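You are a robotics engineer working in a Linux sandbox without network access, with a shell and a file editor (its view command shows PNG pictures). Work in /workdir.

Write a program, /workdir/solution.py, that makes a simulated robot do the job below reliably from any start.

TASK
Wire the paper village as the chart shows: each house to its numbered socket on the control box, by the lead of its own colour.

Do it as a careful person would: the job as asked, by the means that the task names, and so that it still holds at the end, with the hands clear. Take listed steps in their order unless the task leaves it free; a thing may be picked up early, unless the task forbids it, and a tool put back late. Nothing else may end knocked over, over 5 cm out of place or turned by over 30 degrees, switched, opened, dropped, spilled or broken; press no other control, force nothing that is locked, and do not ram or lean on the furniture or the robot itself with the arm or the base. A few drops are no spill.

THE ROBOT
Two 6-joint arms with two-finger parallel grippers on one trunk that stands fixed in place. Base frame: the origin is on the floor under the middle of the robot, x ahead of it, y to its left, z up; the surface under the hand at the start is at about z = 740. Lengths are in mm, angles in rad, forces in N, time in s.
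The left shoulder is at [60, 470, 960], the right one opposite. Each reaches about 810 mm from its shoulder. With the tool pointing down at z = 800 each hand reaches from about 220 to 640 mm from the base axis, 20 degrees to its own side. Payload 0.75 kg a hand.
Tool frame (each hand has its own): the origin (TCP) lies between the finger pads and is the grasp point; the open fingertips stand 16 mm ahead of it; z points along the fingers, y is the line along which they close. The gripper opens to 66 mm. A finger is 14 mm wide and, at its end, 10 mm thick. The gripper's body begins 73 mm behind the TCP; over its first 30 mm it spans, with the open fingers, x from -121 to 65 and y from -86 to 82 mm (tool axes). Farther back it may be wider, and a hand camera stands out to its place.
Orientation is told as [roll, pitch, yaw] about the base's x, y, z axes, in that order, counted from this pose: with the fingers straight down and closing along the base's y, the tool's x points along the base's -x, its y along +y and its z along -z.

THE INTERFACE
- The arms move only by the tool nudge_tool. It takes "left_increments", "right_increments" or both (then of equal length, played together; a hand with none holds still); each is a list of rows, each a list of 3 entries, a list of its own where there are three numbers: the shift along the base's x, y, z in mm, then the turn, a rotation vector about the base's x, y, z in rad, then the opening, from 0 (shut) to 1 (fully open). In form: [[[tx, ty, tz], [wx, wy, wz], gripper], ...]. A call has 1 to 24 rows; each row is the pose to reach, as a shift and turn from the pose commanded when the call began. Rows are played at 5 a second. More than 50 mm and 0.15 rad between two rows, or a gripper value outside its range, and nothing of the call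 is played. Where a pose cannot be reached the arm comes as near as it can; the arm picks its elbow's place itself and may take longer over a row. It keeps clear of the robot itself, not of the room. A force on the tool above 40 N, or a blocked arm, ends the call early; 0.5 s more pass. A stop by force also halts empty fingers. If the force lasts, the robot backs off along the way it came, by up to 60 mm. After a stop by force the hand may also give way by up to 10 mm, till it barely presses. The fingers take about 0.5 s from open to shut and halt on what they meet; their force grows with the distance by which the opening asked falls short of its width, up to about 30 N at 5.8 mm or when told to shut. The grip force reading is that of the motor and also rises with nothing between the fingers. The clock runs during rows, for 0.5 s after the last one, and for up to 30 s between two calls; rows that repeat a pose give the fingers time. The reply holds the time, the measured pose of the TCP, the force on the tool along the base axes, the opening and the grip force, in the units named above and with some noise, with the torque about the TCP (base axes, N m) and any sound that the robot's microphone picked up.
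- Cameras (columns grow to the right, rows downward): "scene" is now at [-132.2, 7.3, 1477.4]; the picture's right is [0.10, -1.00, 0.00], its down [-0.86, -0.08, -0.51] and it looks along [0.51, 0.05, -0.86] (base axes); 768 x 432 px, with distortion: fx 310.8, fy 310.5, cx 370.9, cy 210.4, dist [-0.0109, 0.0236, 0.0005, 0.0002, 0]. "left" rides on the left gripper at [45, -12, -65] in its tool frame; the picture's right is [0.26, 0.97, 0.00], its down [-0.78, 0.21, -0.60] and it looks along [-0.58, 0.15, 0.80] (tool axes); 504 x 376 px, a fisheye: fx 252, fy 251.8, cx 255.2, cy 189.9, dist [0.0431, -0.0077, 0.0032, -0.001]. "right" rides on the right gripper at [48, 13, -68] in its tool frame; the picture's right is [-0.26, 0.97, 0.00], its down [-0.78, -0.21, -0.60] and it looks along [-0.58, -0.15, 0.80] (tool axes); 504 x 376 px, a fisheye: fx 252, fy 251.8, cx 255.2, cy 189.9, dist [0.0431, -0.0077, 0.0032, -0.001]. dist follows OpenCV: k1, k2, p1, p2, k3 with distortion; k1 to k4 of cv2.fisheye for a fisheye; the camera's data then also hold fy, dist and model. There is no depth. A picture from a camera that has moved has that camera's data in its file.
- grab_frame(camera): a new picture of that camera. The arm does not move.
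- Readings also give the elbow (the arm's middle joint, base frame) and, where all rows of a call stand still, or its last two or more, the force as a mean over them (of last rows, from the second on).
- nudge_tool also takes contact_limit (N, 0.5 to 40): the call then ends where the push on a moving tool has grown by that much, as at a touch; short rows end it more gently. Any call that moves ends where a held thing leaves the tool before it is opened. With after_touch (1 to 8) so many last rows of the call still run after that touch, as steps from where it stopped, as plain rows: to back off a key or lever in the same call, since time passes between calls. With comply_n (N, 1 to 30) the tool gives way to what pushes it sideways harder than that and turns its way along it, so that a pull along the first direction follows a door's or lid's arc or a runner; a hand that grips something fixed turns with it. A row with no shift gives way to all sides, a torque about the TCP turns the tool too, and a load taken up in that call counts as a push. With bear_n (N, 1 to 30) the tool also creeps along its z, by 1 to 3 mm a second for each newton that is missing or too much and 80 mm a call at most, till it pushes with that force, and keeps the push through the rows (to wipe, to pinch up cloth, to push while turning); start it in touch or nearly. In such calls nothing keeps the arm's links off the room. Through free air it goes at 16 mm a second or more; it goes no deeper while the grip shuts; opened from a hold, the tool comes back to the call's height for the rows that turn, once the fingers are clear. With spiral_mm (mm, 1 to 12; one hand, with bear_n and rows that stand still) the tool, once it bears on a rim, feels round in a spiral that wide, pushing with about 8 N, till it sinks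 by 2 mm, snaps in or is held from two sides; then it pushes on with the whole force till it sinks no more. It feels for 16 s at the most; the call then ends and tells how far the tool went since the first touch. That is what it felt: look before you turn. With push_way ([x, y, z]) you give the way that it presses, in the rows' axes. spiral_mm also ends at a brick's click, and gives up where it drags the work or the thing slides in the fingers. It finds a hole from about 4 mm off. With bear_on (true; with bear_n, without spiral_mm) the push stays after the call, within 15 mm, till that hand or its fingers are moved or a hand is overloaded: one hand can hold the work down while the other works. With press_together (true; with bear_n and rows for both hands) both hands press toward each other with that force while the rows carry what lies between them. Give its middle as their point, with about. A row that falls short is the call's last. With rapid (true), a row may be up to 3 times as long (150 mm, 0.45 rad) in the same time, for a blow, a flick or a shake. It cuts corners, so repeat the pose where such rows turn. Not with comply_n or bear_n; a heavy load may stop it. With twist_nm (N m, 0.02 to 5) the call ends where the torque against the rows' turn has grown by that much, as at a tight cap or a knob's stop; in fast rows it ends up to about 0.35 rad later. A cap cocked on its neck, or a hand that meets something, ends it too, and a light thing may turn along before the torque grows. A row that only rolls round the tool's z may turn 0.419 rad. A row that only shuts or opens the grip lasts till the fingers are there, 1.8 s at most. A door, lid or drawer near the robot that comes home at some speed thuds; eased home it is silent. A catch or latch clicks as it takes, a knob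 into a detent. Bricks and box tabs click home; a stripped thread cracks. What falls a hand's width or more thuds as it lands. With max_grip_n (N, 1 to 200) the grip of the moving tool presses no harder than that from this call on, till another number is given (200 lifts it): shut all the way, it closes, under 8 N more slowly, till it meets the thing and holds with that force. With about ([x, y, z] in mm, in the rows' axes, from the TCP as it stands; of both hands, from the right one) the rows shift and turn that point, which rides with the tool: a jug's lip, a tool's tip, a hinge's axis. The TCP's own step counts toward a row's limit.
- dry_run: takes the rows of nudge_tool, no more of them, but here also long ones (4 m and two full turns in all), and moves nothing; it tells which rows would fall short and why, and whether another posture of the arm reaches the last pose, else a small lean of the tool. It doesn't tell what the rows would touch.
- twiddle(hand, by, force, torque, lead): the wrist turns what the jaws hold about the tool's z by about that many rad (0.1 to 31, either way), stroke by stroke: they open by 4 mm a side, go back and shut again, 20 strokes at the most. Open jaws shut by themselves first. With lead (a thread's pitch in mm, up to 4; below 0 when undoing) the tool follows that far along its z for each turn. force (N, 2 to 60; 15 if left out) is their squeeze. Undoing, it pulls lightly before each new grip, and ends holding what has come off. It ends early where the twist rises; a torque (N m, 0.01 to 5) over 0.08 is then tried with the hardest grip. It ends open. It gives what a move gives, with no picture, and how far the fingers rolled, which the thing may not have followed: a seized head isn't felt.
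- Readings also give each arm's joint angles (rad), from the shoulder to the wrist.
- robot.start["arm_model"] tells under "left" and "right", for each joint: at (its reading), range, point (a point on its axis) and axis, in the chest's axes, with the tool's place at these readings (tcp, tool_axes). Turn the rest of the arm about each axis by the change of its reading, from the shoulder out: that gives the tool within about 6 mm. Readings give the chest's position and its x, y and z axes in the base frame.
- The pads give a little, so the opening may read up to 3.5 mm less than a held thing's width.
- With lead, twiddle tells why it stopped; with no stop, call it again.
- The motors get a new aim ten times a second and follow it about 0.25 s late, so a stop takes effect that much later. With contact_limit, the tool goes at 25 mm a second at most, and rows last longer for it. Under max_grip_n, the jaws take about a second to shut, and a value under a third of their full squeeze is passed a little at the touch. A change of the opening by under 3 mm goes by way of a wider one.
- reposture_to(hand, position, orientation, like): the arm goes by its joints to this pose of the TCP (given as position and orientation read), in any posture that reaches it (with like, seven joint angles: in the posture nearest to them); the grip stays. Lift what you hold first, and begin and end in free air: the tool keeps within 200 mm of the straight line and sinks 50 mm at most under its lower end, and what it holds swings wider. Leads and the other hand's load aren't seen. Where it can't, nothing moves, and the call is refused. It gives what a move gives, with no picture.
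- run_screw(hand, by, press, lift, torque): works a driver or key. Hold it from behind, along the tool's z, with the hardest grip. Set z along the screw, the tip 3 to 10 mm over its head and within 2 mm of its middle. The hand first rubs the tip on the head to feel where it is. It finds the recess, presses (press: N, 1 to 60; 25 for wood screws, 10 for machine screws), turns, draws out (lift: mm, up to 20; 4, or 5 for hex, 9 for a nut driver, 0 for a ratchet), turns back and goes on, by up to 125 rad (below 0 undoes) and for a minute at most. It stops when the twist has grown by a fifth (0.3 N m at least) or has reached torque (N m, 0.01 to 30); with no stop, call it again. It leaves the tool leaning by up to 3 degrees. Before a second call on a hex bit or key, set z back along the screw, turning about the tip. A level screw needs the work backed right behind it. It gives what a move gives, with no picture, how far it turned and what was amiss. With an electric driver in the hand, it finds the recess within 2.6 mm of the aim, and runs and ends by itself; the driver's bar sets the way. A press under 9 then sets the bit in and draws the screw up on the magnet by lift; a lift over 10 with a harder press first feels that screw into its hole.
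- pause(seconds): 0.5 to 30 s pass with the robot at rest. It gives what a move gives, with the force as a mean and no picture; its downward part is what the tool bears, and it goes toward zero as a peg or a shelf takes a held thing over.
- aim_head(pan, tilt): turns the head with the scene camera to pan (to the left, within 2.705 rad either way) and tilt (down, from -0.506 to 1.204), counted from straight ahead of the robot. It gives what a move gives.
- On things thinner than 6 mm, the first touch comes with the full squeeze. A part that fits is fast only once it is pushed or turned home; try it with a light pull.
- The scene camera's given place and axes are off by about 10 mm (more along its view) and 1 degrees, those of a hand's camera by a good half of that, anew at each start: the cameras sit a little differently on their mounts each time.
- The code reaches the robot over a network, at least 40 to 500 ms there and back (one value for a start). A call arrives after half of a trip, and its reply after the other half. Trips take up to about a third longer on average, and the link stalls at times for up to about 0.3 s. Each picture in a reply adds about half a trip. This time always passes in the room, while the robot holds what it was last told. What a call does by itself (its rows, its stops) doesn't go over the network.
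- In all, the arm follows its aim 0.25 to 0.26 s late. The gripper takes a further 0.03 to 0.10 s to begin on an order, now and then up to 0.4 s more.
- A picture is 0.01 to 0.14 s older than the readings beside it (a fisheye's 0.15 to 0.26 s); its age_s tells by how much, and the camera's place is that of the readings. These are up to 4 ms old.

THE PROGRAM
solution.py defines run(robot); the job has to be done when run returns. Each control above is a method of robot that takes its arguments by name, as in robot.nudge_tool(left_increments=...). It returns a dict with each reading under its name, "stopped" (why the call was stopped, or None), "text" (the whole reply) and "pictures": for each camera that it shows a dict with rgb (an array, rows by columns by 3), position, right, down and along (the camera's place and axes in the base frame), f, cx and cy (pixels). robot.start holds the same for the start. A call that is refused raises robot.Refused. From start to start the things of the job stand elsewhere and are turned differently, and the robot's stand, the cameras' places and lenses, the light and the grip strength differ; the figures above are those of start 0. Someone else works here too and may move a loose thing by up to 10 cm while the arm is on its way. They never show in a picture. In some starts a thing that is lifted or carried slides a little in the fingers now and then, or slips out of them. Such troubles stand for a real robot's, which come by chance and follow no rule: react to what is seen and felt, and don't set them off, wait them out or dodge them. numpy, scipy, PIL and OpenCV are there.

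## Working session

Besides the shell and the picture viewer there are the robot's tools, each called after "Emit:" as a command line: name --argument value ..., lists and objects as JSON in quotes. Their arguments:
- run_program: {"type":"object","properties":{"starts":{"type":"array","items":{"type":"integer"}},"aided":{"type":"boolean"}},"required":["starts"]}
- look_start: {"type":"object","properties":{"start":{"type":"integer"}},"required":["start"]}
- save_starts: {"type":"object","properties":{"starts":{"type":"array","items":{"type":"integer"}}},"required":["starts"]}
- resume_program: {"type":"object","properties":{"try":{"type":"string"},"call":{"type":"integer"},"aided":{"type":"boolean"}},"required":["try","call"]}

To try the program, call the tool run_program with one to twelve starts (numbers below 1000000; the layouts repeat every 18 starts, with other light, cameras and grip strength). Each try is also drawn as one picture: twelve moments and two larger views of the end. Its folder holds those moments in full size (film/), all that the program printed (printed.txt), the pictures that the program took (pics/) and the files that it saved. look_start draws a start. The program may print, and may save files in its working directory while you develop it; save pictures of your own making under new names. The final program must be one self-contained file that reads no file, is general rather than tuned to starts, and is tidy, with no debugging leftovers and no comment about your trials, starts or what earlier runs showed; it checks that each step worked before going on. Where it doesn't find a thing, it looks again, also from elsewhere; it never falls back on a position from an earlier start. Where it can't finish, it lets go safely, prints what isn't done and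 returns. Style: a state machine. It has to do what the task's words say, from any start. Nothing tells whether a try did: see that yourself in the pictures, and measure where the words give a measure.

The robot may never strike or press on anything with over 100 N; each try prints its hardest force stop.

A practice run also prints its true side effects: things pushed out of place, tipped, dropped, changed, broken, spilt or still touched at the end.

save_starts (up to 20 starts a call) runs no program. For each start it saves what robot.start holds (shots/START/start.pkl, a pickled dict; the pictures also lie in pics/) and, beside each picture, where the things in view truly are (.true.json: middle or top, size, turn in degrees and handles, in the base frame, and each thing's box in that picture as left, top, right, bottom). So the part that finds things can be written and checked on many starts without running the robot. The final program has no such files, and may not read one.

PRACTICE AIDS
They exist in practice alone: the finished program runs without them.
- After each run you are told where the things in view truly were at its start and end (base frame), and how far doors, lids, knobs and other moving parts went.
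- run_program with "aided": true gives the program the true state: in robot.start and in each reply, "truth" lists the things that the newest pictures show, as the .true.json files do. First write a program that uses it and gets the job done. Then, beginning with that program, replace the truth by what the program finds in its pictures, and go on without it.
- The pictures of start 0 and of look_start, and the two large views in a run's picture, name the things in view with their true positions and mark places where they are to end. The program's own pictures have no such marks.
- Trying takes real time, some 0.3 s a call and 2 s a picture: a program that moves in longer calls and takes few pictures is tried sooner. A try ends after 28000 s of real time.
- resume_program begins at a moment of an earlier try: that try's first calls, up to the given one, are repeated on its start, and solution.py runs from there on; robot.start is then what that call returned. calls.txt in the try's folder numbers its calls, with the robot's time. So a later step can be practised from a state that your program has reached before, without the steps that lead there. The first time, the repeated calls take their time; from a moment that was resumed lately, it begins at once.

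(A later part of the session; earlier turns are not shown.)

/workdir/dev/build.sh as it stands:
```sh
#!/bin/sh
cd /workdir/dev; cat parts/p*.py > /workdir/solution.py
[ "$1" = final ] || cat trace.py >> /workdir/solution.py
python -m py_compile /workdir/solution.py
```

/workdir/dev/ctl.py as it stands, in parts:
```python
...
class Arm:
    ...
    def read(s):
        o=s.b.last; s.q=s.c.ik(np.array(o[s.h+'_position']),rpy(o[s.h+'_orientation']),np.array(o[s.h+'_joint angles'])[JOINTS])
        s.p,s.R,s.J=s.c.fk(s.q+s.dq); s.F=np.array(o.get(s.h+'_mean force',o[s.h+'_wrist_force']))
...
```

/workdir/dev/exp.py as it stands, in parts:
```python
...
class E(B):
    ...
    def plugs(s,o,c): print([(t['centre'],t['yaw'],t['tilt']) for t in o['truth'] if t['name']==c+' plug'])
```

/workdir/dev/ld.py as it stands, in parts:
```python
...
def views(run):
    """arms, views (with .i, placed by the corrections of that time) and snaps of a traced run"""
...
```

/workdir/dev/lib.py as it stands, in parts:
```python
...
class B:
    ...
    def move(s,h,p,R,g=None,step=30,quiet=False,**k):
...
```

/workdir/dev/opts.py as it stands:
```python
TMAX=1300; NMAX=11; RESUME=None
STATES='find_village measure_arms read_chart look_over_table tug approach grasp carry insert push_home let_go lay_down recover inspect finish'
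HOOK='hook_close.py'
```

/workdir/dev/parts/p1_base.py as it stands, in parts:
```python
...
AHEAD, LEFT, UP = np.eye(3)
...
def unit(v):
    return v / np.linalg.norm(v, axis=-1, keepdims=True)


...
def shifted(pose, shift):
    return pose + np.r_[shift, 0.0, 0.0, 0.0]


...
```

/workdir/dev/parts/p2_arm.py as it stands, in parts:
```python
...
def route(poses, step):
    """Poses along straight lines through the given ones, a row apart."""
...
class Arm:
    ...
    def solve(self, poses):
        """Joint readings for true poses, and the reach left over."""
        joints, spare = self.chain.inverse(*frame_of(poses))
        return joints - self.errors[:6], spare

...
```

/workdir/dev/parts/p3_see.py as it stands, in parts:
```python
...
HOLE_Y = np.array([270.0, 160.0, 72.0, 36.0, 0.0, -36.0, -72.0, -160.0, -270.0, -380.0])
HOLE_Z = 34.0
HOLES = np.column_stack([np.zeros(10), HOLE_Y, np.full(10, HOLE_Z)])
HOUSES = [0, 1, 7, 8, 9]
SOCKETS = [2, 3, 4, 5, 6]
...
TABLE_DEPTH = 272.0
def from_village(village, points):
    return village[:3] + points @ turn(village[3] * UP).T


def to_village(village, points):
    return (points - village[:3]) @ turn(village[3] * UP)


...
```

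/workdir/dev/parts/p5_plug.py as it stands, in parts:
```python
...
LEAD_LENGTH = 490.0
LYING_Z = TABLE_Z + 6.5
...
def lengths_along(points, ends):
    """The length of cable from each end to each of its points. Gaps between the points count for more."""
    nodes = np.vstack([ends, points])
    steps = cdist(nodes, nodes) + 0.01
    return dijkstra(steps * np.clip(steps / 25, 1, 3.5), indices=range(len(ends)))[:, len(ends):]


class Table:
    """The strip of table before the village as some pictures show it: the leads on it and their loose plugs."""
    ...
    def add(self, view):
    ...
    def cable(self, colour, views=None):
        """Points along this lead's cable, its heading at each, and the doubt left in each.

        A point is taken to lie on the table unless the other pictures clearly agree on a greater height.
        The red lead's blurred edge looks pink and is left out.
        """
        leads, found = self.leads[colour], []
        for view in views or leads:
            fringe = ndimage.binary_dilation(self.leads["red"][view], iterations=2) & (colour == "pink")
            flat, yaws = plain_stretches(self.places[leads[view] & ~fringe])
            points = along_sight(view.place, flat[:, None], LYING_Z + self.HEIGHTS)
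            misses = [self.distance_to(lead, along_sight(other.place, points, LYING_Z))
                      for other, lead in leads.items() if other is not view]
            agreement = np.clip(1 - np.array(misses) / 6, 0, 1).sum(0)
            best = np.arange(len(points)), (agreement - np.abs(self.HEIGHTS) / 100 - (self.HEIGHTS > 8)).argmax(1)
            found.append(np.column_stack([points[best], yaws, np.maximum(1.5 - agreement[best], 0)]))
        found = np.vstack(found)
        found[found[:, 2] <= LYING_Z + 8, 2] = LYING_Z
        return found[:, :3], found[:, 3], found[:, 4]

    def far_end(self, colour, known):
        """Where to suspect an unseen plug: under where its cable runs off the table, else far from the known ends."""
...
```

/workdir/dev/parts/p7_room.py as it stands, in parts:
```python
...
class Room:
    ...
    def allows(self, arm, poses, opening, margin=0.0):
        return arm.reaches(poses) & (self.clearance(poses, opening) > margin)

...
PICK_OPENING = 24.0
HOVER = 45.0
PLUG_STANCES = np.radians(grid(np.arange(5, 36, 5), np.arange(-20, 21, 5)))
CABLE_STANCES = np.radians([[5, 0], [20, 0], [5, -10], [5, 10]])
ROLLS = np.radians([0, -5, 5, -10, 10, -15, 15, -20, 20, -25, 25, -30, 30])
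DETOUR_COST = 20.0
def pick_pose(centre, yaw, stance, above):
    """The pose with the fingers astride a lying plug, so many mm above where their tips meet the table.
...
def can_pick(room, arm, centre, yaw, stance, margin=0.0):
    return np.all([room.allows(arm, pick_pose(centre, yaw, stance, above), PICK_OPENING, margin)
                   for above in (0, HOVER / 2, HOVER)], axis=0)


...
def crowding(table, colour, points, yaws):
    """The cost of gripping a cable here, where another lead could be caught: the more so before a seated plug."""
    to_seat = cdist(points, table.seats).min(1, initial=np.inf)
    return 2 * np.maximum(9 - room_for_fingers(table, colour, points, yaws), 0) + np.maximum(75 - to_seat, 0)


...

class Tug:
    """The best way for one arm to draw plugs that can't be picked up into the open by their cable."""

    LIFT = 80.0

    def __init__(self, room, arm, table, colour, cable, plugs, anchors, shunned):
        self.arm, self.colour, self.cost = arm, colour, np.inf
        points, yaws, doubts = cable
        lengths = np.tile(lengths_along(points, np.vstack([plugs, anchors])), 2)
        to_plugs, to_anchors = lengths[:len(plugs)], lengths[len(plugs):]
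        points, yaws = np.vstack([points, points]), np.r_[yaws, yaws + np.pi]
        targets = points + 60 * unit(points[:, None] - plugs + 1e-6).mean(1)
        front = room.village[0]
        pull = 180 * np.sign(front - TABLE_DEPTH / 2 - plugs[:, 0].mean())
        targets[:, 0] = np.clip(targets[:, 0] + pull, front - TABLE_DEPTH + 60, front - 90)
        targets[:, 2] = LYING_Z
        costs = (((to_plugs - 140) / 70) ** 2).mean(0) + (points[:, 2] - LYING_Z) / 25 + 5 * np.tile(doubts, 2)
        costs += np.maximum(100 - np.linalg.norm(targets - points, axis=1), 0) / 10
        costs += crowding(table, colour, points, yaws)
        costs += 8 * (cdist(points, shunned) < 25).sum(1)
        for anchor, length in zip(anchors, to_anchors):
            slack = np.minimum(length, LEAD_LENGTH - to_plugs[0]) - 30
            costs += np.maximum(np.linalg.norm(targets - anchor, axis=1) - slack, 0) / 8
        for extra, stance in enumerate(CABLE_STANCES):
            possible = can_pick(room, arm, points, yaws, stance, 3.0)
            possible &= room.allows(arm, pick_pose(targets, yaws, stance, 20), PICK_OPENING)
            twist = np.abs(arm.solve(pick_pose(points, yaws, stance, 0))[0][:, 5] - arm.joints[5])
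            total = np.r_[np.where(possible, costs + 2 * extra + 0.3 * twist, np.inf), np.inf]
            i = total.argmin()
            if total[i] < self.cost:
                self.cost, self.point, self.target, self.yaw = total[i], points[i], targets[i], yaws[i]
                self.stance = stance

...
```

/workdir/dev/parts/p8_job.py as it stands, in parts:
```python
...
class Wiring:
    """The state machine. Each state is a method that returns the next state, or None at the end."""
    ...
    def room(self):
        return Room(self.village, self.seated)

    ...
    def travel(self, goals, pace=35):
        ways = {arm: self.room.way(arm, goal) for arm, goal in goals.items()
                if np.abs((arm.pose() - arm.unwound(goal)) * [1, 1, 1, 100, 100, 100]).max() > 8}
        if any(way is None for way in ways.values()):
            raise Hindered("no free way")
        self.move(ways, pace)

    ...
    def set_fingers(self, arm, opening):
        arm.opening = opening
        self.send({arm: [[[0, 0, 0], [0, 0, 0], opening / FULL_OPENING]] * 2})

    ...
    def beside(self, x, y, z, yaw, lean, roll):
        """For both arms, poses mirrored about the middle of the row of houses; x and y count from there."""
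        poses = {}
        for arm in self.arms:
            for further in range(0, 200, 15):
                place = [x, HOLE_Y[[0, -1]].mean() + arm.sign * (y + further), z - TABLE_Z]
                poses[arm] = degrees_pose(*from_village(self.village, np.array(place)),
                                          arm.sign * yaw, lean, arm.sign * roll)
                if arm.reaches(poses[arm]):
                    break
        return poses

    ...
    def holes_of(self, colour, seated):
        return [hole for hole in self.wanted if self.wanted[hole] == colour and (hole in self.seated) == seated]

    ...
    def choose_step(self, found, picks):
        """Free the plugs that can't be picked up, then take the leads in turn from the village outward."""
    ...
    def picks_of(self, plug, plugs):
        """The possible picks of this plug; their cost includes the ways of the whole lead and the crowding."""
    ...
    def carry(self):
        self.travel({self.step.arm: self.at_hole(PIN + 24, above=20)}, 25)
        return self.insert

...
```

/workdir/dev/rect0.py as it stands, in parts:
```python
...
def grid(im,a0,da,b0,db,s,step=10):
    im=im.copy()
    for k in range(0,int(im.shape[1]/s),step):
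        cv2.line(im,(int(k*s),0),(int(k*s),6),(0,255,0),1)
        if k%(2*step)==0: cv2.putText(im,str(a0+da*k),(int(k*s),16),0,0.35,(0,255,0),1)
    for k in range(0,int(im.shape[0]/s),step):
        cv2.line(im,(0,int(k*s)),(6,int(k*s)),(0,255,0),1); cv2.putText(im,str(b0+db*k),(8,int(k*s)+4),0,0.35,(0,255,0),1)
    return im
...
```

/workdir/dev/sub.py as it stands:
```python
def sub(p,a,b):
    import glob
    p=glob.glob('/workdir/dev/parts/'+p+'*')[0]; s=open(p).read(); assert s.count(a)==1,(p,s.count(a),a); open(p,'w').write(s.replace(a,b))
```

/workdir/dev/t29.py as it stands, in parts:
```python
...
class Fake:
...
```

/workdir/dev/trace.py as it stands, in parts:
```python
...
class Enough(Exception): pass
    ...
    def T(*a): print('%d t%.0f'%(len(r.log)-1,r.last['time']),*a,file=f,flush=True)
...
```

```bash
cd /workdir/dev; python - <<'E'
from sub import sub
import glob
p=glob.glob('parts/p7*')[0]; s=open(p).read(); i=s.index('class Tug:')
s=s[:i]+'''def draws(village, points, plugs, anchors):
    """Places to take each point of a cable to, and their costs.

    The plugs, trailing behind, should come well into the open, and a seated end must be left slack.
    """
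    lengths = lengths_along(points, np.vstack([plugs, anchors]))[..., None]
    targets = points[:, None] * LEFT + grid(village[0] - DRAW_DEPTHS, np.arange(-180, 181, 60), [LYING_Z])
    costs = cdist(targets[0], points[:1]).T / 150 if len(points) else targets[..., 0]
    for plug, length in zip(plugs, lengths):
        drawn = np.maximum(np.linalg.norm(targets - plug, axis=2) - length, 0)
        ends = to_village(village, plug + drawn[..., None] * unit(targets - plug))
        astray = ((ends[..., 0] + TABLE_DEPTH / 2) / 35) ** 2 + np.maximum(abs(ends[..., 1] - MIDDLE_Y) - 330, 0) / 20
        costs = costs + (astray + np.maximum(80 - drawn, 0) / 8 + ((length - 100) / 100) ** 2) / len(plugs)
    for anchor, length in zip(anchors, lengths[len(plugs):]):
        slack = np.minimum(length, LEAD_LENGTH - lengths[0]) - 20
        for places in (points[:, None], targets):
            costs = costs + np.maximum(np.linalg.norm(places + LIFT * UP - anchor, axis=2) - slack, 0) / 2
    return targets, costs


class Tug:
    """The best way for one arm to draw plugs that can't be picked up into the open by their cable."""

    def __init__(self, room, arm, table, colour, cable, plugs, anchors, shunned):
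        self.arm, self.colour, self.cost = arm, colour, np.inf
        points, yaws, doubts = cable
        targets, costs = draws(room.village, points, plugs, anchors)
        yaws = np.array([yaws, yaws + np.pi])
        grips = crowding(table, colour, points, yaws) + (points[:, 2] - LYING_Z) / 25 + 5 * doubts
        grips += 8 * (cdist(points, shunned) < 25).sum(1)
        totals = []
        for extra, stance in enumerate(CABLE_STANCES):
            twist = np.abs(arm.solve(pick_pose(points, yaws, stance, 0))[0][..., 5] - arm.joints[5])
            possible = can_pick(room, arm, points, yaws, stance, 3.0)
            totals.append(costs + np.where(possible, grips + 2 * extra + 0.3 * twist, np.inf)[..., None])
        totals = np.array(totals)
        best_first = np.argsort(totals, axis=None)[:min(np.isfinite(totals).sum(), 500)]
        for stance, way, point, target in zip(*np.unravel_index(best_first, totals.shape)):
            self.stance, self.yaw = CABLE_STANCES[stance], yaws[way, point]
            self.point, self.target = points[point], targets[point, target]
            if room.allows(arm, route(self.path(), 25), PICK_OPENING).all():
                self.cost = totals[stance, way, point, target]
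                break

    def pose(self, above):
        return pick_pose(self.point, self.yaw, self.stance, above)

    def path(self):
        top = self.pose(max(LIFT + LYING_Z - self.point[2], 30))
        return [top, *(pick_pose(self.target, self.yaw, self.stance, above) for above in (LIFT, 28))]
'''
s=s.replace("costs = cdist(targets[0], points[:1]).T / 150 if len(points) else targets[..., 0]","costs = np.linalg.norm(targets - points[:, None], axis=2) / 100")
s=s.replace("HOVER = 45.0\n","HOVER = 45.0\nLIFT = 80.0\nDRAW_DEPTHS = np.array([90.0, 130.0, 170.0, 210.0])\n")
s=s.replace("costs = costs + ","costs += ")
open(p,'w').write(s)
sub('p3','HOLE_Z = 34.0','MIDDLE_Y = HOLE_Y[[0, -1]].mean()\nHOLE_Z = 34.0')
sub('p8','HOLE_Y[[0, -1]].mean() + arm','MIDDLE_Y + arm')
sub('p5','''        found[found[:, 2] <= LYING_Z + 8, 2] = LYING_Z
''','''        found[found[:, 2] <= LYING_Z + 8, 2] = LYING_Z
        found = found[found[:, 4].argsort()]
        found = found[np.unique(found[:, :3] // 6, axis=0, return_index=True)[1]]
''')
E
cat > t38.py <<'E'
from t29 import *
A,get,L,S=views('023_start58'); f=Fake(); f.start=L[0][2]; job=Wiring(f); job.arms=list(A.values())
job.wanted=dict(zip(HOUSES+SOCKETS,'red yellow blue green pink yellow green pink red blue'.split()))
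idx=[i for i in range(S[-1][0]+1,S[-1][0]+7) if L[i][0]=='grab_frame']; job.village=S[-1][2]; job.inspected=True; t0=time.time()
loose=Counter(job.wanted.values()); job.table=Table(job.village,set(),loose)
for i in idx: job.table.add(get(i))
t1=time.time(); found={c:job.table.plugs(c)[:2] for c in loose}; picks={p:job.picks_of(p,ps) for ps in found.values() for p in ps}
t2=time.time(); s=job.choose_step(found,picks); print(s.colour,s.arm.side,s.cost,s.point,s.target,s.yaw,t1-t0,t2-t1,time.time()-t2,len(job.table.cable('blue')[0]))
e=(np.zeros((0,3)),np.zeros(0),np.zeros(0))
print(Tug(job.room,A['left'],job.table,'red',e,np.array([[400,0,746.]]),np.zeros((0,3)),np.zeros((0,3))).cost)
cab=job.table.cable('blue')
for pl in found['blue']:
  for an in (np.zeros((0,3)),from_village(job.village,HOLES[[7]])):
    for a in job.arms:
        t0=time.time(); t=Tug(job.room,a,job.table,'blue',cab,pl.centre[None],an,np.zeros((0,3))); print(pl.centre,len(an),a.side,round(t.cost,1),getattr(t,'point',0),getattr(t,'target',0),round(time.time()-t0,2))
E
python t38.py
```

```text
blue left 11.425216414989817 [421.   62.3 746.5] [257.6 122.3 746.5] 1.474386039671617 4.747527837753296 2.7603418827056885 0.7993590831756592 155
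inf
[427.7 196.5 746.5] 0 left 2.4 [421.   62.3 746.5] [257.6   2.3 746.5] 0.25
[427.7 196.5 746.5] 0 right 4.4 [428.   67.9 746.5] [257.6   7.9 746.5] 0.24
[427.7 196.5 746.5] 1 left 2.5 [421.   62.3 746.5] [257.6 -57.7 746.5] 0.25
[427.7 196.5 746.5] 1 right 4.5 [428.   67.9 746.5] [257.6 -52.1 746.5] 0.27
[ 429.5 -328.9  746.5] 0 left 11.3 [416.    8.2 746.5] [257.6 188.2 746.5] 0.25
[ 429.5 -328.9  746.5] 0 right 12.6 [423.9 -81.9 746.5] [257.6  38.1 746.5] 0.31
[ 429.5 -328.9  746.5] 1 left 32.6 [418.9 -36.9 746.5] [377.6 -36.9 746.5] 0.31
[ 429.5 -328.9  746.5] 1 right 28.6 [423.9 -81.9 746.5] [ 377.6 -141.9  746.5] 0.25
```

```bash
cd /workdir/dev; python - <<'E'
from sub import sub
sub('p7','np.linalg.norm(targets - plug, axis=2) - length, 0)','np.linalg.norm(targets + LIFT * UP - plug, axis=2) - length, 0)')
sub('p7','np.maximum(80 - drawn, 0) / 8 + ((length - 100) / 100) ** 2)','np.maximum(60 - drawn, 0) / 6 + ((length - 110) / 80) ** 2)')
E
python t38.py
cat > hook_fault.py <<'E'
def hook(job,r,T):
    """Drop the held plug on purpose at awkward places, to practise the recoveries."""
    rng=np.random.default_rng(int(abs(r.start['left_position'][0]*1000+r.start['right_position'][1]*10)))
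    kinds=list(rng.permutation(['hang','top','face','mid']))[:3]; when=sorted(rng.choice([1,3,5,7,9],3,replace=False)); carry=job.carry
    def faulty():
        n=len(job.seated); arm=job.step.arm
        if when and n>=when[0] and job.holes_of(job.step.colour,True):
            when.pop(0); k=kinds.pop(0); a=from_village(job.village,HOLES[job.holes_of(job.step.colour,True)[0]]); y=np.clip(a[1]+np.clip(arm.pose()[1]-a[1],-130,130),-330,230); f=job.village[0]; lean=arm.pose()[4]
            goal={'hang':np.r_[f-290,y,800,np.clip(arm.pose()[3],-1.4,1.4),0.1,0],'top':np.r_[f+12,job.village[1]+np.clip(y-job.village[1],-60,60),830,0,lean,0],
                  'face':np.r_[f-28,a[1]+np.sign(y-a[1])*45,810,0,lean,0],'mid':np.r_[f-120,y,880,0.5,lean,0]}[k]
            try: job.travel({arm:goal},25)
            except Hindered as e: T('!! fault failed',k,e); return carry()
            job.set_fingers(arm,24.); print('FAULT',k,job.step.colour); job.move({arm:[shifted(arm.pose(),60*UP)]},15); return job.look_over_table
        return carry()
    job.carry=faulty
E
sed -i "s/HOOK=.*/HOOK='hook_fault.py'/; s/TMAX=1300/TMAX=1800/" opts.py; ./build.sh
```

```text
blue left 10.736660273242242 [421.   62.3 746.5] [257.6 242.3 746.5] 1.474386039671617 4.653025388717651 2.787008047103882 0.8115203380584717 155
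inf
[427.7 196.5 746.5] 0 left 2.3 [421.   62.3 746.5] [257.6   2.3 746.5] 0.23
[427.7 196.5 746.5] 0 right 4.2 [428.   67.9 746.5] [257.6   7.9 746.5] 0.25
[427.7 196.5 746.5] 1 left 2.5 [421.   62.3 746.5] [257.6 -57.7 746.5] 0.24
[427.7 196.5 746.5] 1 right 4.5 [428.   67.9 746.5] [297.6 -52.1 746.5] 0.25
[ 429.5 -328.9  746.5] 0 left 13.7 [416.    8.2 746.5] [257.6 188.2 746.5] 0.26
[ 429.5 -328.9  746.5] 0 right 13.3 [423.9 -81.9 746.5] [257.6  38.1 746.5] 0.26
[ 429.5 -328.9  746.5] 1 left 32.2 [418.9 -36.9 746.5] [377.6 -36.9 746.5] 0.26
[ 429.5 -328.9  746.5] 1 right 29.5 [423.9 -81.9 746.5] [ 377.6 -141.9  746.5] 0.24
```

Emit:
run_program --starts '[36,37,38,39,44,46]' --aided true

```text
start 36: the program ran to its end; ended at 1812 s after 1027 calls; force stops 7, the hardest at 46 N; side effects: none; picture: runs/024_start36/film.png
truly, at the start (base frame, mm): green lead middle [228.0, -10.0, 743.0]; green plug middle [230.0, 253.0, 746.0], turned 0.0 degrees; green plug middle [226.0, -273.0, 746.0], turned 0.0 degrees; red lead middle [382.0, -164.0, 743.0]; red plug middle [422.0, 94.0, 746.0], turned -1.0 degrees; red plug middle [331.0, -421.0, 746.0], turned -11.0 degrees; pink lead middle [370.0, 73.0, 743.0]; pink plug middle [421.0, 330.0, 747.0], turned -9.0 degrees; pink plug middle [316.0, -182.0, 746.0], turned -2.0 degrees; yellow lead middle [323.0, -30.0, 743.0]; yellow plug middle [292.0, 229.0, 746.0], turned 10.0 degrees; yellow plug middle [372.0, -288.0, 746.0], turned 6.0 degrees; blue lead middle [432.0, -84.0, 743.0]; blue plug middle [443.0, 179.0, 746.0], turned -1.0 degrees; blue plug middle [421.0, -346.0, 746.0], turned -2.0 degrees
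truly, at the end (base frame, mm): green lead middle [228.0, -10.0, 743.0]; green plug middle [230.0, 253.0, 747.0], turned -1.0 degrees; green plug middle [226.0, -273.0, 747.0], turned 0.0 degrees; red lead middle [358.0, 105.0, 757.0]; red plug middle [457.0, 279.0, 774.0], turned -87.0 degrees; red plug middle [458.0, -26.0, 774.0], turned 89.0 degrees; pink lead middle [350.0, -163.0, 753.0]; pink plug middle [357.0, 71.0, 747.0], turned -23.0 degrees; pink plug middle [457.0, -369.0, 774.0], turned 85.0 degrees; yellow lead middle [298.0, 152.0, 752.0]; yellow plug middle [458.0, 170.0, 774.0], turned -90.0 degrees; yellow plug middle [343.0, -10.0, 747.0], turned -123.0 degrees; blue lead middle [390.0, -10.0, 774.0]; blue plug middle [457.0, -61.0, 774.0], turned -95.0 degrees; blue plug middle [429.0, -107.0, 756.0], turned 28.0 degrees; wiring chart middle [683.0, -10.0, 903.0], turned -91.0 degrees
36 blue lead: cable not gripped
56 blue lead: cable not gripped
123 FAULT mid red
134 red lead: plug not gripped
306 FAULT top pink
320 hindered: stopped in row 15 (right hand): the force on the tool passed its limit
346 pink lead: no plug where it can be picked up
361 pink lead: no plug where it can be picked up
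415 hindered: stopped in row 16 (right hand): the force on the tool passed its limit
521 hindered: stopped in row 16 (right hand): the force on the tool passed its limit
547 pink lead: no plug where it can be picked up
562 pink lead: no plug where it can be picked up
575 hindered: stopped in row 16 (right hand): the force on the tool passed its limit
599 hindered: stopped in row 15 (right hand): the force on the tool passed its limit
623 hindered: stopped in row 16 (right hand): the force on the tool passed its limit
690 hindered: stopped in row 16 (right hand): the force on the tool passed its limit
891 yellow lead: no plug where it can be picked up
906 yellow lead: no plug where it can be picked up
963 FAULT face yellow
1027 cut [0, 1, 5, 6, 9]
1027 rounds 49 t 1810.6 cpu 423

start 37: the program ran to its end; ended at 1390 s after 894 calls; force stops 0; side effects: none; picture: runs/024_start37/film.png
truly, at the start (base frame, mm): green lead middle [250.0, 18.0, 743.0]; green plug middle [257.0, 280.0, 746.0], turned -1.0 degrees; green plug middle [244.0, -245.0, 746.0], turned -1.0 degrees; red lead middle [310.0, -199.0, 743.0]; red plug middle [262.0, 57.0, 746.0], turned 23.0 degrees; red plug middle [327.0, -460.0, 747.0], turned 3.0 degrees; pink lead middle [308.0, 7.0, 743.0]; pink plug middle [305.0, 269.0, 747.0], turned 2.0 degrees; pink plug middle [280.0, -252.0, 747.0], turned -21.0 degrees; yellow lead middle [380.0, -169.0, 743.0]; yellow plug middle [352.0, 93.0, 746.0], turned 6.0 degrees; yellow plug middle [409.0, -430.0, 746.0], turned 6.0 degrees; blue lead middle [432.0, -75.0, 743.0]; blue plug middle [433.0, 188.0, 746.0], turned 0.0 degrees; blue plug middle [431.0, -337.0, 746.0], turned 0.0 degrees; wiring chart middle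 [705.0, -58.0, 903.0], turned -90.0 degrees
truly, at the end (base frame, mm): green lead middle [342.0, -104.0, 753.0]; green plug middle [458.0, 46.0, 774.0], turned -88.0 degrees; green plug middle [458.0, -260.0, 773.0], turned -116.0 degrees; red lead middle [348.0, 110.0, 755.0]; red plug middle [458.0, 280.0, 773.0], turned 87.0 degrees; red plug middle [458.0, -26.0, 774.0], turned 91.0 degrees; pink lead middle [366.0, -174.0, 753.0]; pink plug middle [458.0, 10.0, 774.0], turned -89.0 degrees; yellow lead middle [356.0, 68.0, 750.0]; yellow plug middle [457.0, 170.0, 773.0], turned 97.0 degrees; yellow plug middle [458.0, 82.0, 773.0], turned 94.0 degrees; blue lead middle [355.0, -79.0, 754.0]; blue plug middle [458.0, -62.0, 773.0], turned -82.0 degrees; blue plug middle [458.0, -150.0, 773.0], turned -93.0 degrees
74 FAULT top blue
255 blue lead: no plug where it can be picked up
336 blue lead: no plug where it can be picked up
357 push_home right blue hole 6 gap 1.5
366 push ended early: stopped in row 8 (right hand): the arm was blocked; the commanded pose
493 blue lead: no plug where it can be picked up
723 FAULT mid pink
781 FAULT face red
855 push_home right blue hole 6 gap 1.8
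862 push ended early: stopped in row 8 (right hand): the arm was blocked; the commanded pose
874 push_home left yellow hole 2 gap 1.2
894 done: every house is wired to its socket
894 rounds 43 t 1389.6 cpu 272

start 38: the program ran to its end; ended at 958 s after 480 calls; force stops 0; side effects: none; picture: runs/024_start38/film.png
truly, at the start (base frame, mm): green lead middle [242.0, -161.0, 743.0]; green plug middle [247.0, 102.0, 746.0], turned -1.0 degrees; green plug middle [238.0, -424.0, 746.0], turned -1.0 degrees; red lead middle [322.0, -11.0, 743.0]; red plug middle [313.0, 249.0, 746.0], turned 4.0 degrees; red plug middle [348.0, -271.0, 746.0], turned 9.0 degrees; pink lead middle [285.0, -83.0, 743.0]; pink plug middle [307.0, 178.0, 746.0], turned -5.0 degrees; pink plug middle [262.0, -345.0, 746.0], turned -5.0 degrees; yellow lead middle [347.0, -149.0, 743.0]; yellow plug middle [354.0, 112.0, 746.0], turned 5.0 degrees; yellow plug middle [332.0, -411.0, 746.0], turned -2.0 degrees; blue lead middle [408.0, 10.0, 743.0]; blue plug middle [386.0, 272.0, 746.0], turned 5.0 degrees; blue plug middle [430.0, -252.0, 746.0], turned 5.0 degrees
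truly, at the end (base frame, mm): green lead middle [341.0, -156.0, 754.0]; green plug middle [458.0, -4.0, 774.0], turned -89.0 degrees; green plug middle [458.0, -310.0, 774.0], turned -139.0 degrees; red lead middle [351.0, 64.0, 753.0]; red plug middle [458.0, 230.0, 774.0], turned 90.0 degrees; red plug middle [458.0, -76.0, 774.0], turned 91.0 degrees; pink lead middle [363.0, -231.0, 752.0]; pink plug middle [458.0, -40.0, 774.0], turned -89.0 degrees; yellow lead middle [380.0, 17.0, 753.0]; yellow plug middle [458.0, 120.0, 774.0], turned 90.0 degrees; yellow plug middle [458.0, 32.0, 774.0], turned 93.0 degrees; blue lead middle [370.0, -86.0, 752.0]; blue plug middle [458.0, -112.0, 774.0], turned -90.0 degrees; blue plug middle [458.0, -200.0, 774.0], turned -90.0 degrees
86 FAULT mid blue
153 FAULT hang yellow
175 push_home right blue hole 6 gap 1.5
291 FAULT face red
301 red lead: no plug where it can be picked up
310 red lead: no plug where it can be picked up
480 done: every house is wired to its socket
480 rounds 22 t 958.3 cpu 182

start 39: the program ran to its end; ended at 1803 s after 911 calls; force stops 0; side effects: none; picture: runs/024_start39/film.png
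truly, at the start (base frame, mm): green lead middle [238.0, -16.0, 743.0]; green plug middle [227.0, 247.0, 746.0], turned 3.0 degrees; green plug middle [250.0, -278.0, 746.0], turned 3.0 degrees; red lead middle [354.0, 42.0, 744.0]; red plug middle [396.0, 301.0, 746.0], turned -11.0 degrees; red plug middle [294.0, -211.0, 747.0], turned -13.0 degrees; pink lead middle [293.0, -23.0, 743.0]; pink plug middle [272.0, 239.0, 746.0], turned 5.0 degrees; pink plug middle [317.0, -284.0, 746.0], turned 5.0 degrees; yellow lead middle [348.0, 4.0, 743.0]; yellow plug middle [327.0, 264.0, 746.0], turned 3.0 degrees; yellow plug middle [355.0, -255.0, 746.0], turned 0.0 degrees; blue lead middle [433.0, -19.0, 743.0]; blue plug middle [435.0, 243.0, 746.0], turned 0.0 degrees; blue plug middle [431.0, -282.0, 746.0], turned 0.0 degrees
truly, at the end (base frame, mm): green lead middle [274.0, -43.0, 750.0]; green plug middle [458.0, 46.0, 775.0], turned -93.0 degrees; green plug middle [247.0, -267.0, 747.0], turned 5.0 degrees; red lead middle [353.0, 102.0, 752.0]; red plug middle [458.0, 280.0, 774.0], turned -87.0 degrees; red plug middle [458.0, -26.0, 774.0], turned 91.0 degrees; pink lead middle [382.0, -175.0, 757.0]; pink plug middle [458.0, 10.0, 774.0], turned -90.0 degrees; pink plug middle [458.0, -370.0, 774.0], turned 87.0 degrees; yellow lead middle [339.0, 86.0, 755.0]; yellow plug middle [458.0, 170.0, 774.0], turned -88.0 degrees; yellow plug middle [458.0, 82.0, 774.0], turned 91.0 degrees; blue lead middle [361.0, -34.0, 752.0]; blue plug middle [458.0, -62.0, 774.0], turned -89.0 degrees; blue plug middle [458.0, -150.0, 774.0], turned 90.0 degrees; wiring chart middle [754.0, -177.0, 903.0], turned -84.0 degrees
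161 FAULT face yellow
242 FAULT top pink
264 push_home left pink hole 4 gap 1.2
272 push ended early: stopped in row 7 (left hand): the arm was blocked; the commanded pose 
331 pink lead: no plug where it can be picked up
775 push_home left pink hole 4 gap 1.8
782 push ended early: stopped in row 7 (left hand): the arm was blocked; the commanded pose 
818 pink lead: no plug where it can be picked up
827 pink lead: no plug where it can be picked up
911 cut [0, 1, 2, 3, 4, 5, 6, 7, 9]
911 rounds 43 t 1802.7 cpu 271

start 44: the program ran to its end; ended at 1816 s after 1038 calls; force stops 6, the hardest at 40 N; side effects: none; picture: runs/024_start44/film.png
truly, at the start (base frame, mm): green lead middle [243.0, -87.0, 743.0]; green plug middle [243.0, 176.0, 746.0], turned 0.0 degrees; green plug middle [244.0, -350.0, 746.0], turned 0.0 degrees; red lead middle [288.0, -84.0, 743.0]; red plug middle [298.0, 178.0, 746.0], turned -2.0 degrees; red plug middle [278.0, -347.0, 746.0], turned -2.0 degrees; pink lead middle [424.0, 31.0, 743.0]; pink plug middle [412.0, 293.0, 746.0], turned 3.0 degrees; pink plug middle [436.0, -232.0, 746.0], turned 3.0 degrees; yellow lead middle [340.0, -56.0, 743.0]; yellow plug middle [334.0, 206.0, 746.0], turned 2.0 degrees; yellow plug middle [346.0, -319.0, 746.0], turned 2.0 degrees; blue lead middle [404.0, -120.0, 743.0]; blue plug middle [385.0, 142.0, 746.0], turned 4.0 degrees; blue plug middle [423.0, -383.0, 746.0], turned 4.0 degrees; wiring chart middle [708.0, -94.0, 903.0], turned -93.0 degrees
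truly, at the end (base frame, mm): green lead middle [240.0, -87.0, 743.0]; green plug middle [243.0, 176.0, 747.0], turned -1.0 degrees; green plug middle [244.0, -350.0, 747.0], turned 1.0 degrees; red lead middle [281.0, -84.0, 743.0]; red plug middle [298.0, 179.0, 747.0], turned -3.0 degrees; red plug middle [277.0, -346.0, 747.0], turned 2.0 degrees; pink lead middle [429.0, -99.0, 764.0]; pink plug middle [389.0, -47.0, 753.0], turned -126.0 degrees; pink plug middle [413.0, -305.0, 747.0], turned 125.0 degrees; yellow lead middle [342.0, 25.0, 755.0]; yellow plug middle [458.0, 120.0, 774.0], turned -89.0 degrees; yellow plug middle [457.0, 31.0, 774.0], turned 92.0 degrees; blue lead middle [355.0, -86.0, 755.0]; blue plug middle [458.0, -112.0, 774.0], turned -89.0 degrees; blue plug middle [458.0, -200.0, 774.0], turned 90.0 degrees; wiring chart middle [708.0, -94.0, 903.0], turned -93.0 degrees
55 hindered: stopped in row 3 (right hand): the held thing left the tool; the comma
107 push ended early: stopped in row 6 (left hand): the arm was blocked; the commanded pose 
110 pink lead: plug didn't go in
197 FAULT mid blue
219 push ended early: stopped in row 5 (right hand): the force on the tool passed its limit 
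226 push ended early: stopped in row 6 (right hand): the force on the tool passed its limit 
233 push ended early: stopped in row 7 (right hand): the force on the tool passed its limit 
247 push ended early: stopped in row 8 (right hand): the force on the tool passed its limit 
248 push ended early: stopped in row 6 (right hand): the force on the tool passed its limit 
257 blue lead: plug didn't go in
320 FAULT top yellow
330 push_home right blue hole 7 gap 8.2
339 blue lead: plug didn't go in
373 hindered: stopped in row 5 (left hand): the force on the tool passed its limit a
384 push_home left pink hole 4 gap 3.5
392 push ended early: stopped in row 6 (left hand): the arm was blocked; the commanded pose 
438 push_home left pink hole 4 gap 3.0
445 push ended early: stopped in row 6 (left hand): the arm was blocked; the commanded pose 
479 blue lead: plug not seen in its seat
488 push_home right blue hole 7 gap 4.8
497 blue lead: plug not seen in its seat
506 push_home right blue hole 7 gap 4.5
516 blue lead: plug not seen in its seat
525 push_home right blue hole 7 gap 4.8
536 blue lead: plug not seen in its seat
545 push_home right blue hole 7 gap 4.5
555 blue lead: plug not seen in its seat
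608 push_home left pink hole 4 gap 2.8
618 push ended early: stopped in row 6 (left hand): the arm was blocked; the commanded pose 
636 blue lead: no plug where it can be picked up
672 blue lead: no plug where it can be picked up
753 push_home right blue hole 6 gap 5.5
816 push_home right blue hole 6 gap 5.0
877 push_home right blue hole 6 gap 8.5
1015 push_home left yellow hole 1 gap 2.0
1038 cut [1, 2, 6, 7]
1038 rounds 40 t 1814.4 cpu 362

start 46: the program ran to its end; ended at 1014 s after 619 calls; force stops 0; side effects: none; picture: runs/024_start46/film.png
truly, at the start (base frame, mm): green lead middle [315.0, 55.0, 743.0]; green plug middle [333.0, 317.0, 746.0], turned -4.0 degrees; green plug middle [296.0, -207.0, 746.0], turned -4.0 degrees; red lead middle [394.0, -151.0, 743.0]; red plug middle [337.0, 105.0, 746.0], turned 10.0 degrees; red plug middle [450.0, -406.0, 746.0], turned 12.0 degrees; pink lead middle [349.0, -137.0, 743.0]; pink plug middle [379.0, 123.0, 746.0], turned -4.0 degrees; pink plug middle [322.0, -398.0, 746.0], turned -6.0 degrees; yellow lead middle [401.0, -50.0, 743.0]; yellow plug middle [412.0, 212.0, 746.0], turned -2.0 degrees; yellow plug middle [385.0, -310.0, 746.0], turned 5.0 degrees; blue lead middle [477.0, -50.0, 743.0]; blue plug middle [471.0, 212.0, 746.0], turned 1.0 degrees; blue plug middle [483.0, -313.0, 746.0], turned 1.0 degrees
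truly, at the end (base frame, mm): green lead middle [393.0, -101.0, 755.0]; green plug middle [508.0, 46.0, 773.0], turned -85.0 degrees; green plug middle [508.0, -260.0, 774.0], turned 92.0 degrees; red lead middle [406.0, 96.0, 763.0]; red plug middle [508.0, 280.0, 774.0], turned -90.0 degrees; red plug middle [507.0, -25.0, 774.0], turned 85.0 degrees; pink lead middle [413.0, -182.0, 755.0]; pink plug middle [507.0, 10.0, 775.0], turned -94.0 degrees; pink plug middle [508.0, -370.0, 774.0], turned 91.0 degrees; yellow lead middle [401.0, 71.0, 754.0]; yellow plug middle [508.0, 170.0, 774.0], turned -88.0 degrees; yellow plug middle [507.0, 82.0, 773.0], turned 92.0 degrees; blue lead middle [389.0, -56.0, 751.0]; blue plug middle [507.0, -62.0, 773.0], turned -90.0 degrees; blue plug middle [507.0, -150.0, 774.0], turned -90.0 degrees
73 FAULT face blue
137 FAULT top red
159 push_home right blue hole 6 gap 1.2
252 FAULT mid yellow
302 pink lead: no plug where it can be picked up
309 pink lead: no plug where it can be picked up
406 yellow lead: plug not gripped
596 push_home left green hole 3 gap 1.2
606 push ended early: stopped in row 8 (left hand): the arm was blocked; the commanded pose 
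619 done: every house is wired to its socket
619 rounds 31 t 1013.7 cpu 189
```

```bash
cd /workdir; ls; ls dev | head -80; ls runs | tail -30; wc -l dev/parts/*.py; cat dev/opts.py; cat dev/build.sh
```

```text
__pycache__
dev
pics
runs
shots
solution.py
start0
__pycache__
arms.pkl
ba0.py
ba1.pkl
ba1.py
brief.sh
build.sh
cm.pkl
col.pkl
ctl.py
exp.py
ff.pkl
fing0.py
fr.py
fr2.py
fr3.py
fr4.py
fr5.py
fr6.py
hand0.py
holes0.py
hook_close.py
hook_fault.py
id0.pkl
id0.py
id1.py
id2.py
id3.py
ins.pkl
kin0.py
kin1.py
lay.py
ld.py
lib.py
lint.py
mk_tab.py
opts.py
parts
parts_016
parts_018
parts_019
parts_021
plug0.py
rec.py
rect0.py
sh1.py
sh2.py
show11.py
show9.py
solution_021.py
sub.py
t1.py
t10.py
t11.py
t12.py
t13.py
t14.py
t15.py
t16.py
t17.py
t18.py
t19.py
t2.py
t20.py
t21.py
t22.py
t23.py
t24.py
t25.py
t26.py
t27.py
t28.py
t29.py
t3.py
t30.py
t31.py
t32.py
t33.py
t34.py
t35.py
019_start32
019_start33
019_start34
019_start35
019_start41
020_start41
021_start54
021_start55
021_start56
021_start57
021_start58
021_start59
021_start60
021_start61
021_start62
021_start63
021_start64
021_start65
022_start54
022_start57
022_start58
022_start62
023_start54
023_start58
024_start36
024_start37
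024_start38
024_start39
024_start44
024_start46
  142 dev/parts/p1_base.py
  129 dev/parts/p2_arm.py
  126 dev/parts/p3_see.py
  103 dev/parts/p4_cal.py
  278 dev/parts/p5_plug.py
   46 dev/parts/p6_chart.py
  213 dev/parts/p7_room.py
  508 dev/parts/p8_job.py
 1545 total
TMAX=1800; NMAX=11; RESUME=None
STATES='find_village measure_arms read_chart look_over_table tug approach grasp carry insert push_home let_go lay_down recover inspect finish'
HOOK='hook_fault.py'
#!/bin/sh
cd /workdir/dev; cat parts/p*.py > /workdir/solution.py
[ "$1" = final ] || cat trace.py >> /workdir/solution.py
python -m py_compile /workdir/solution.py
```

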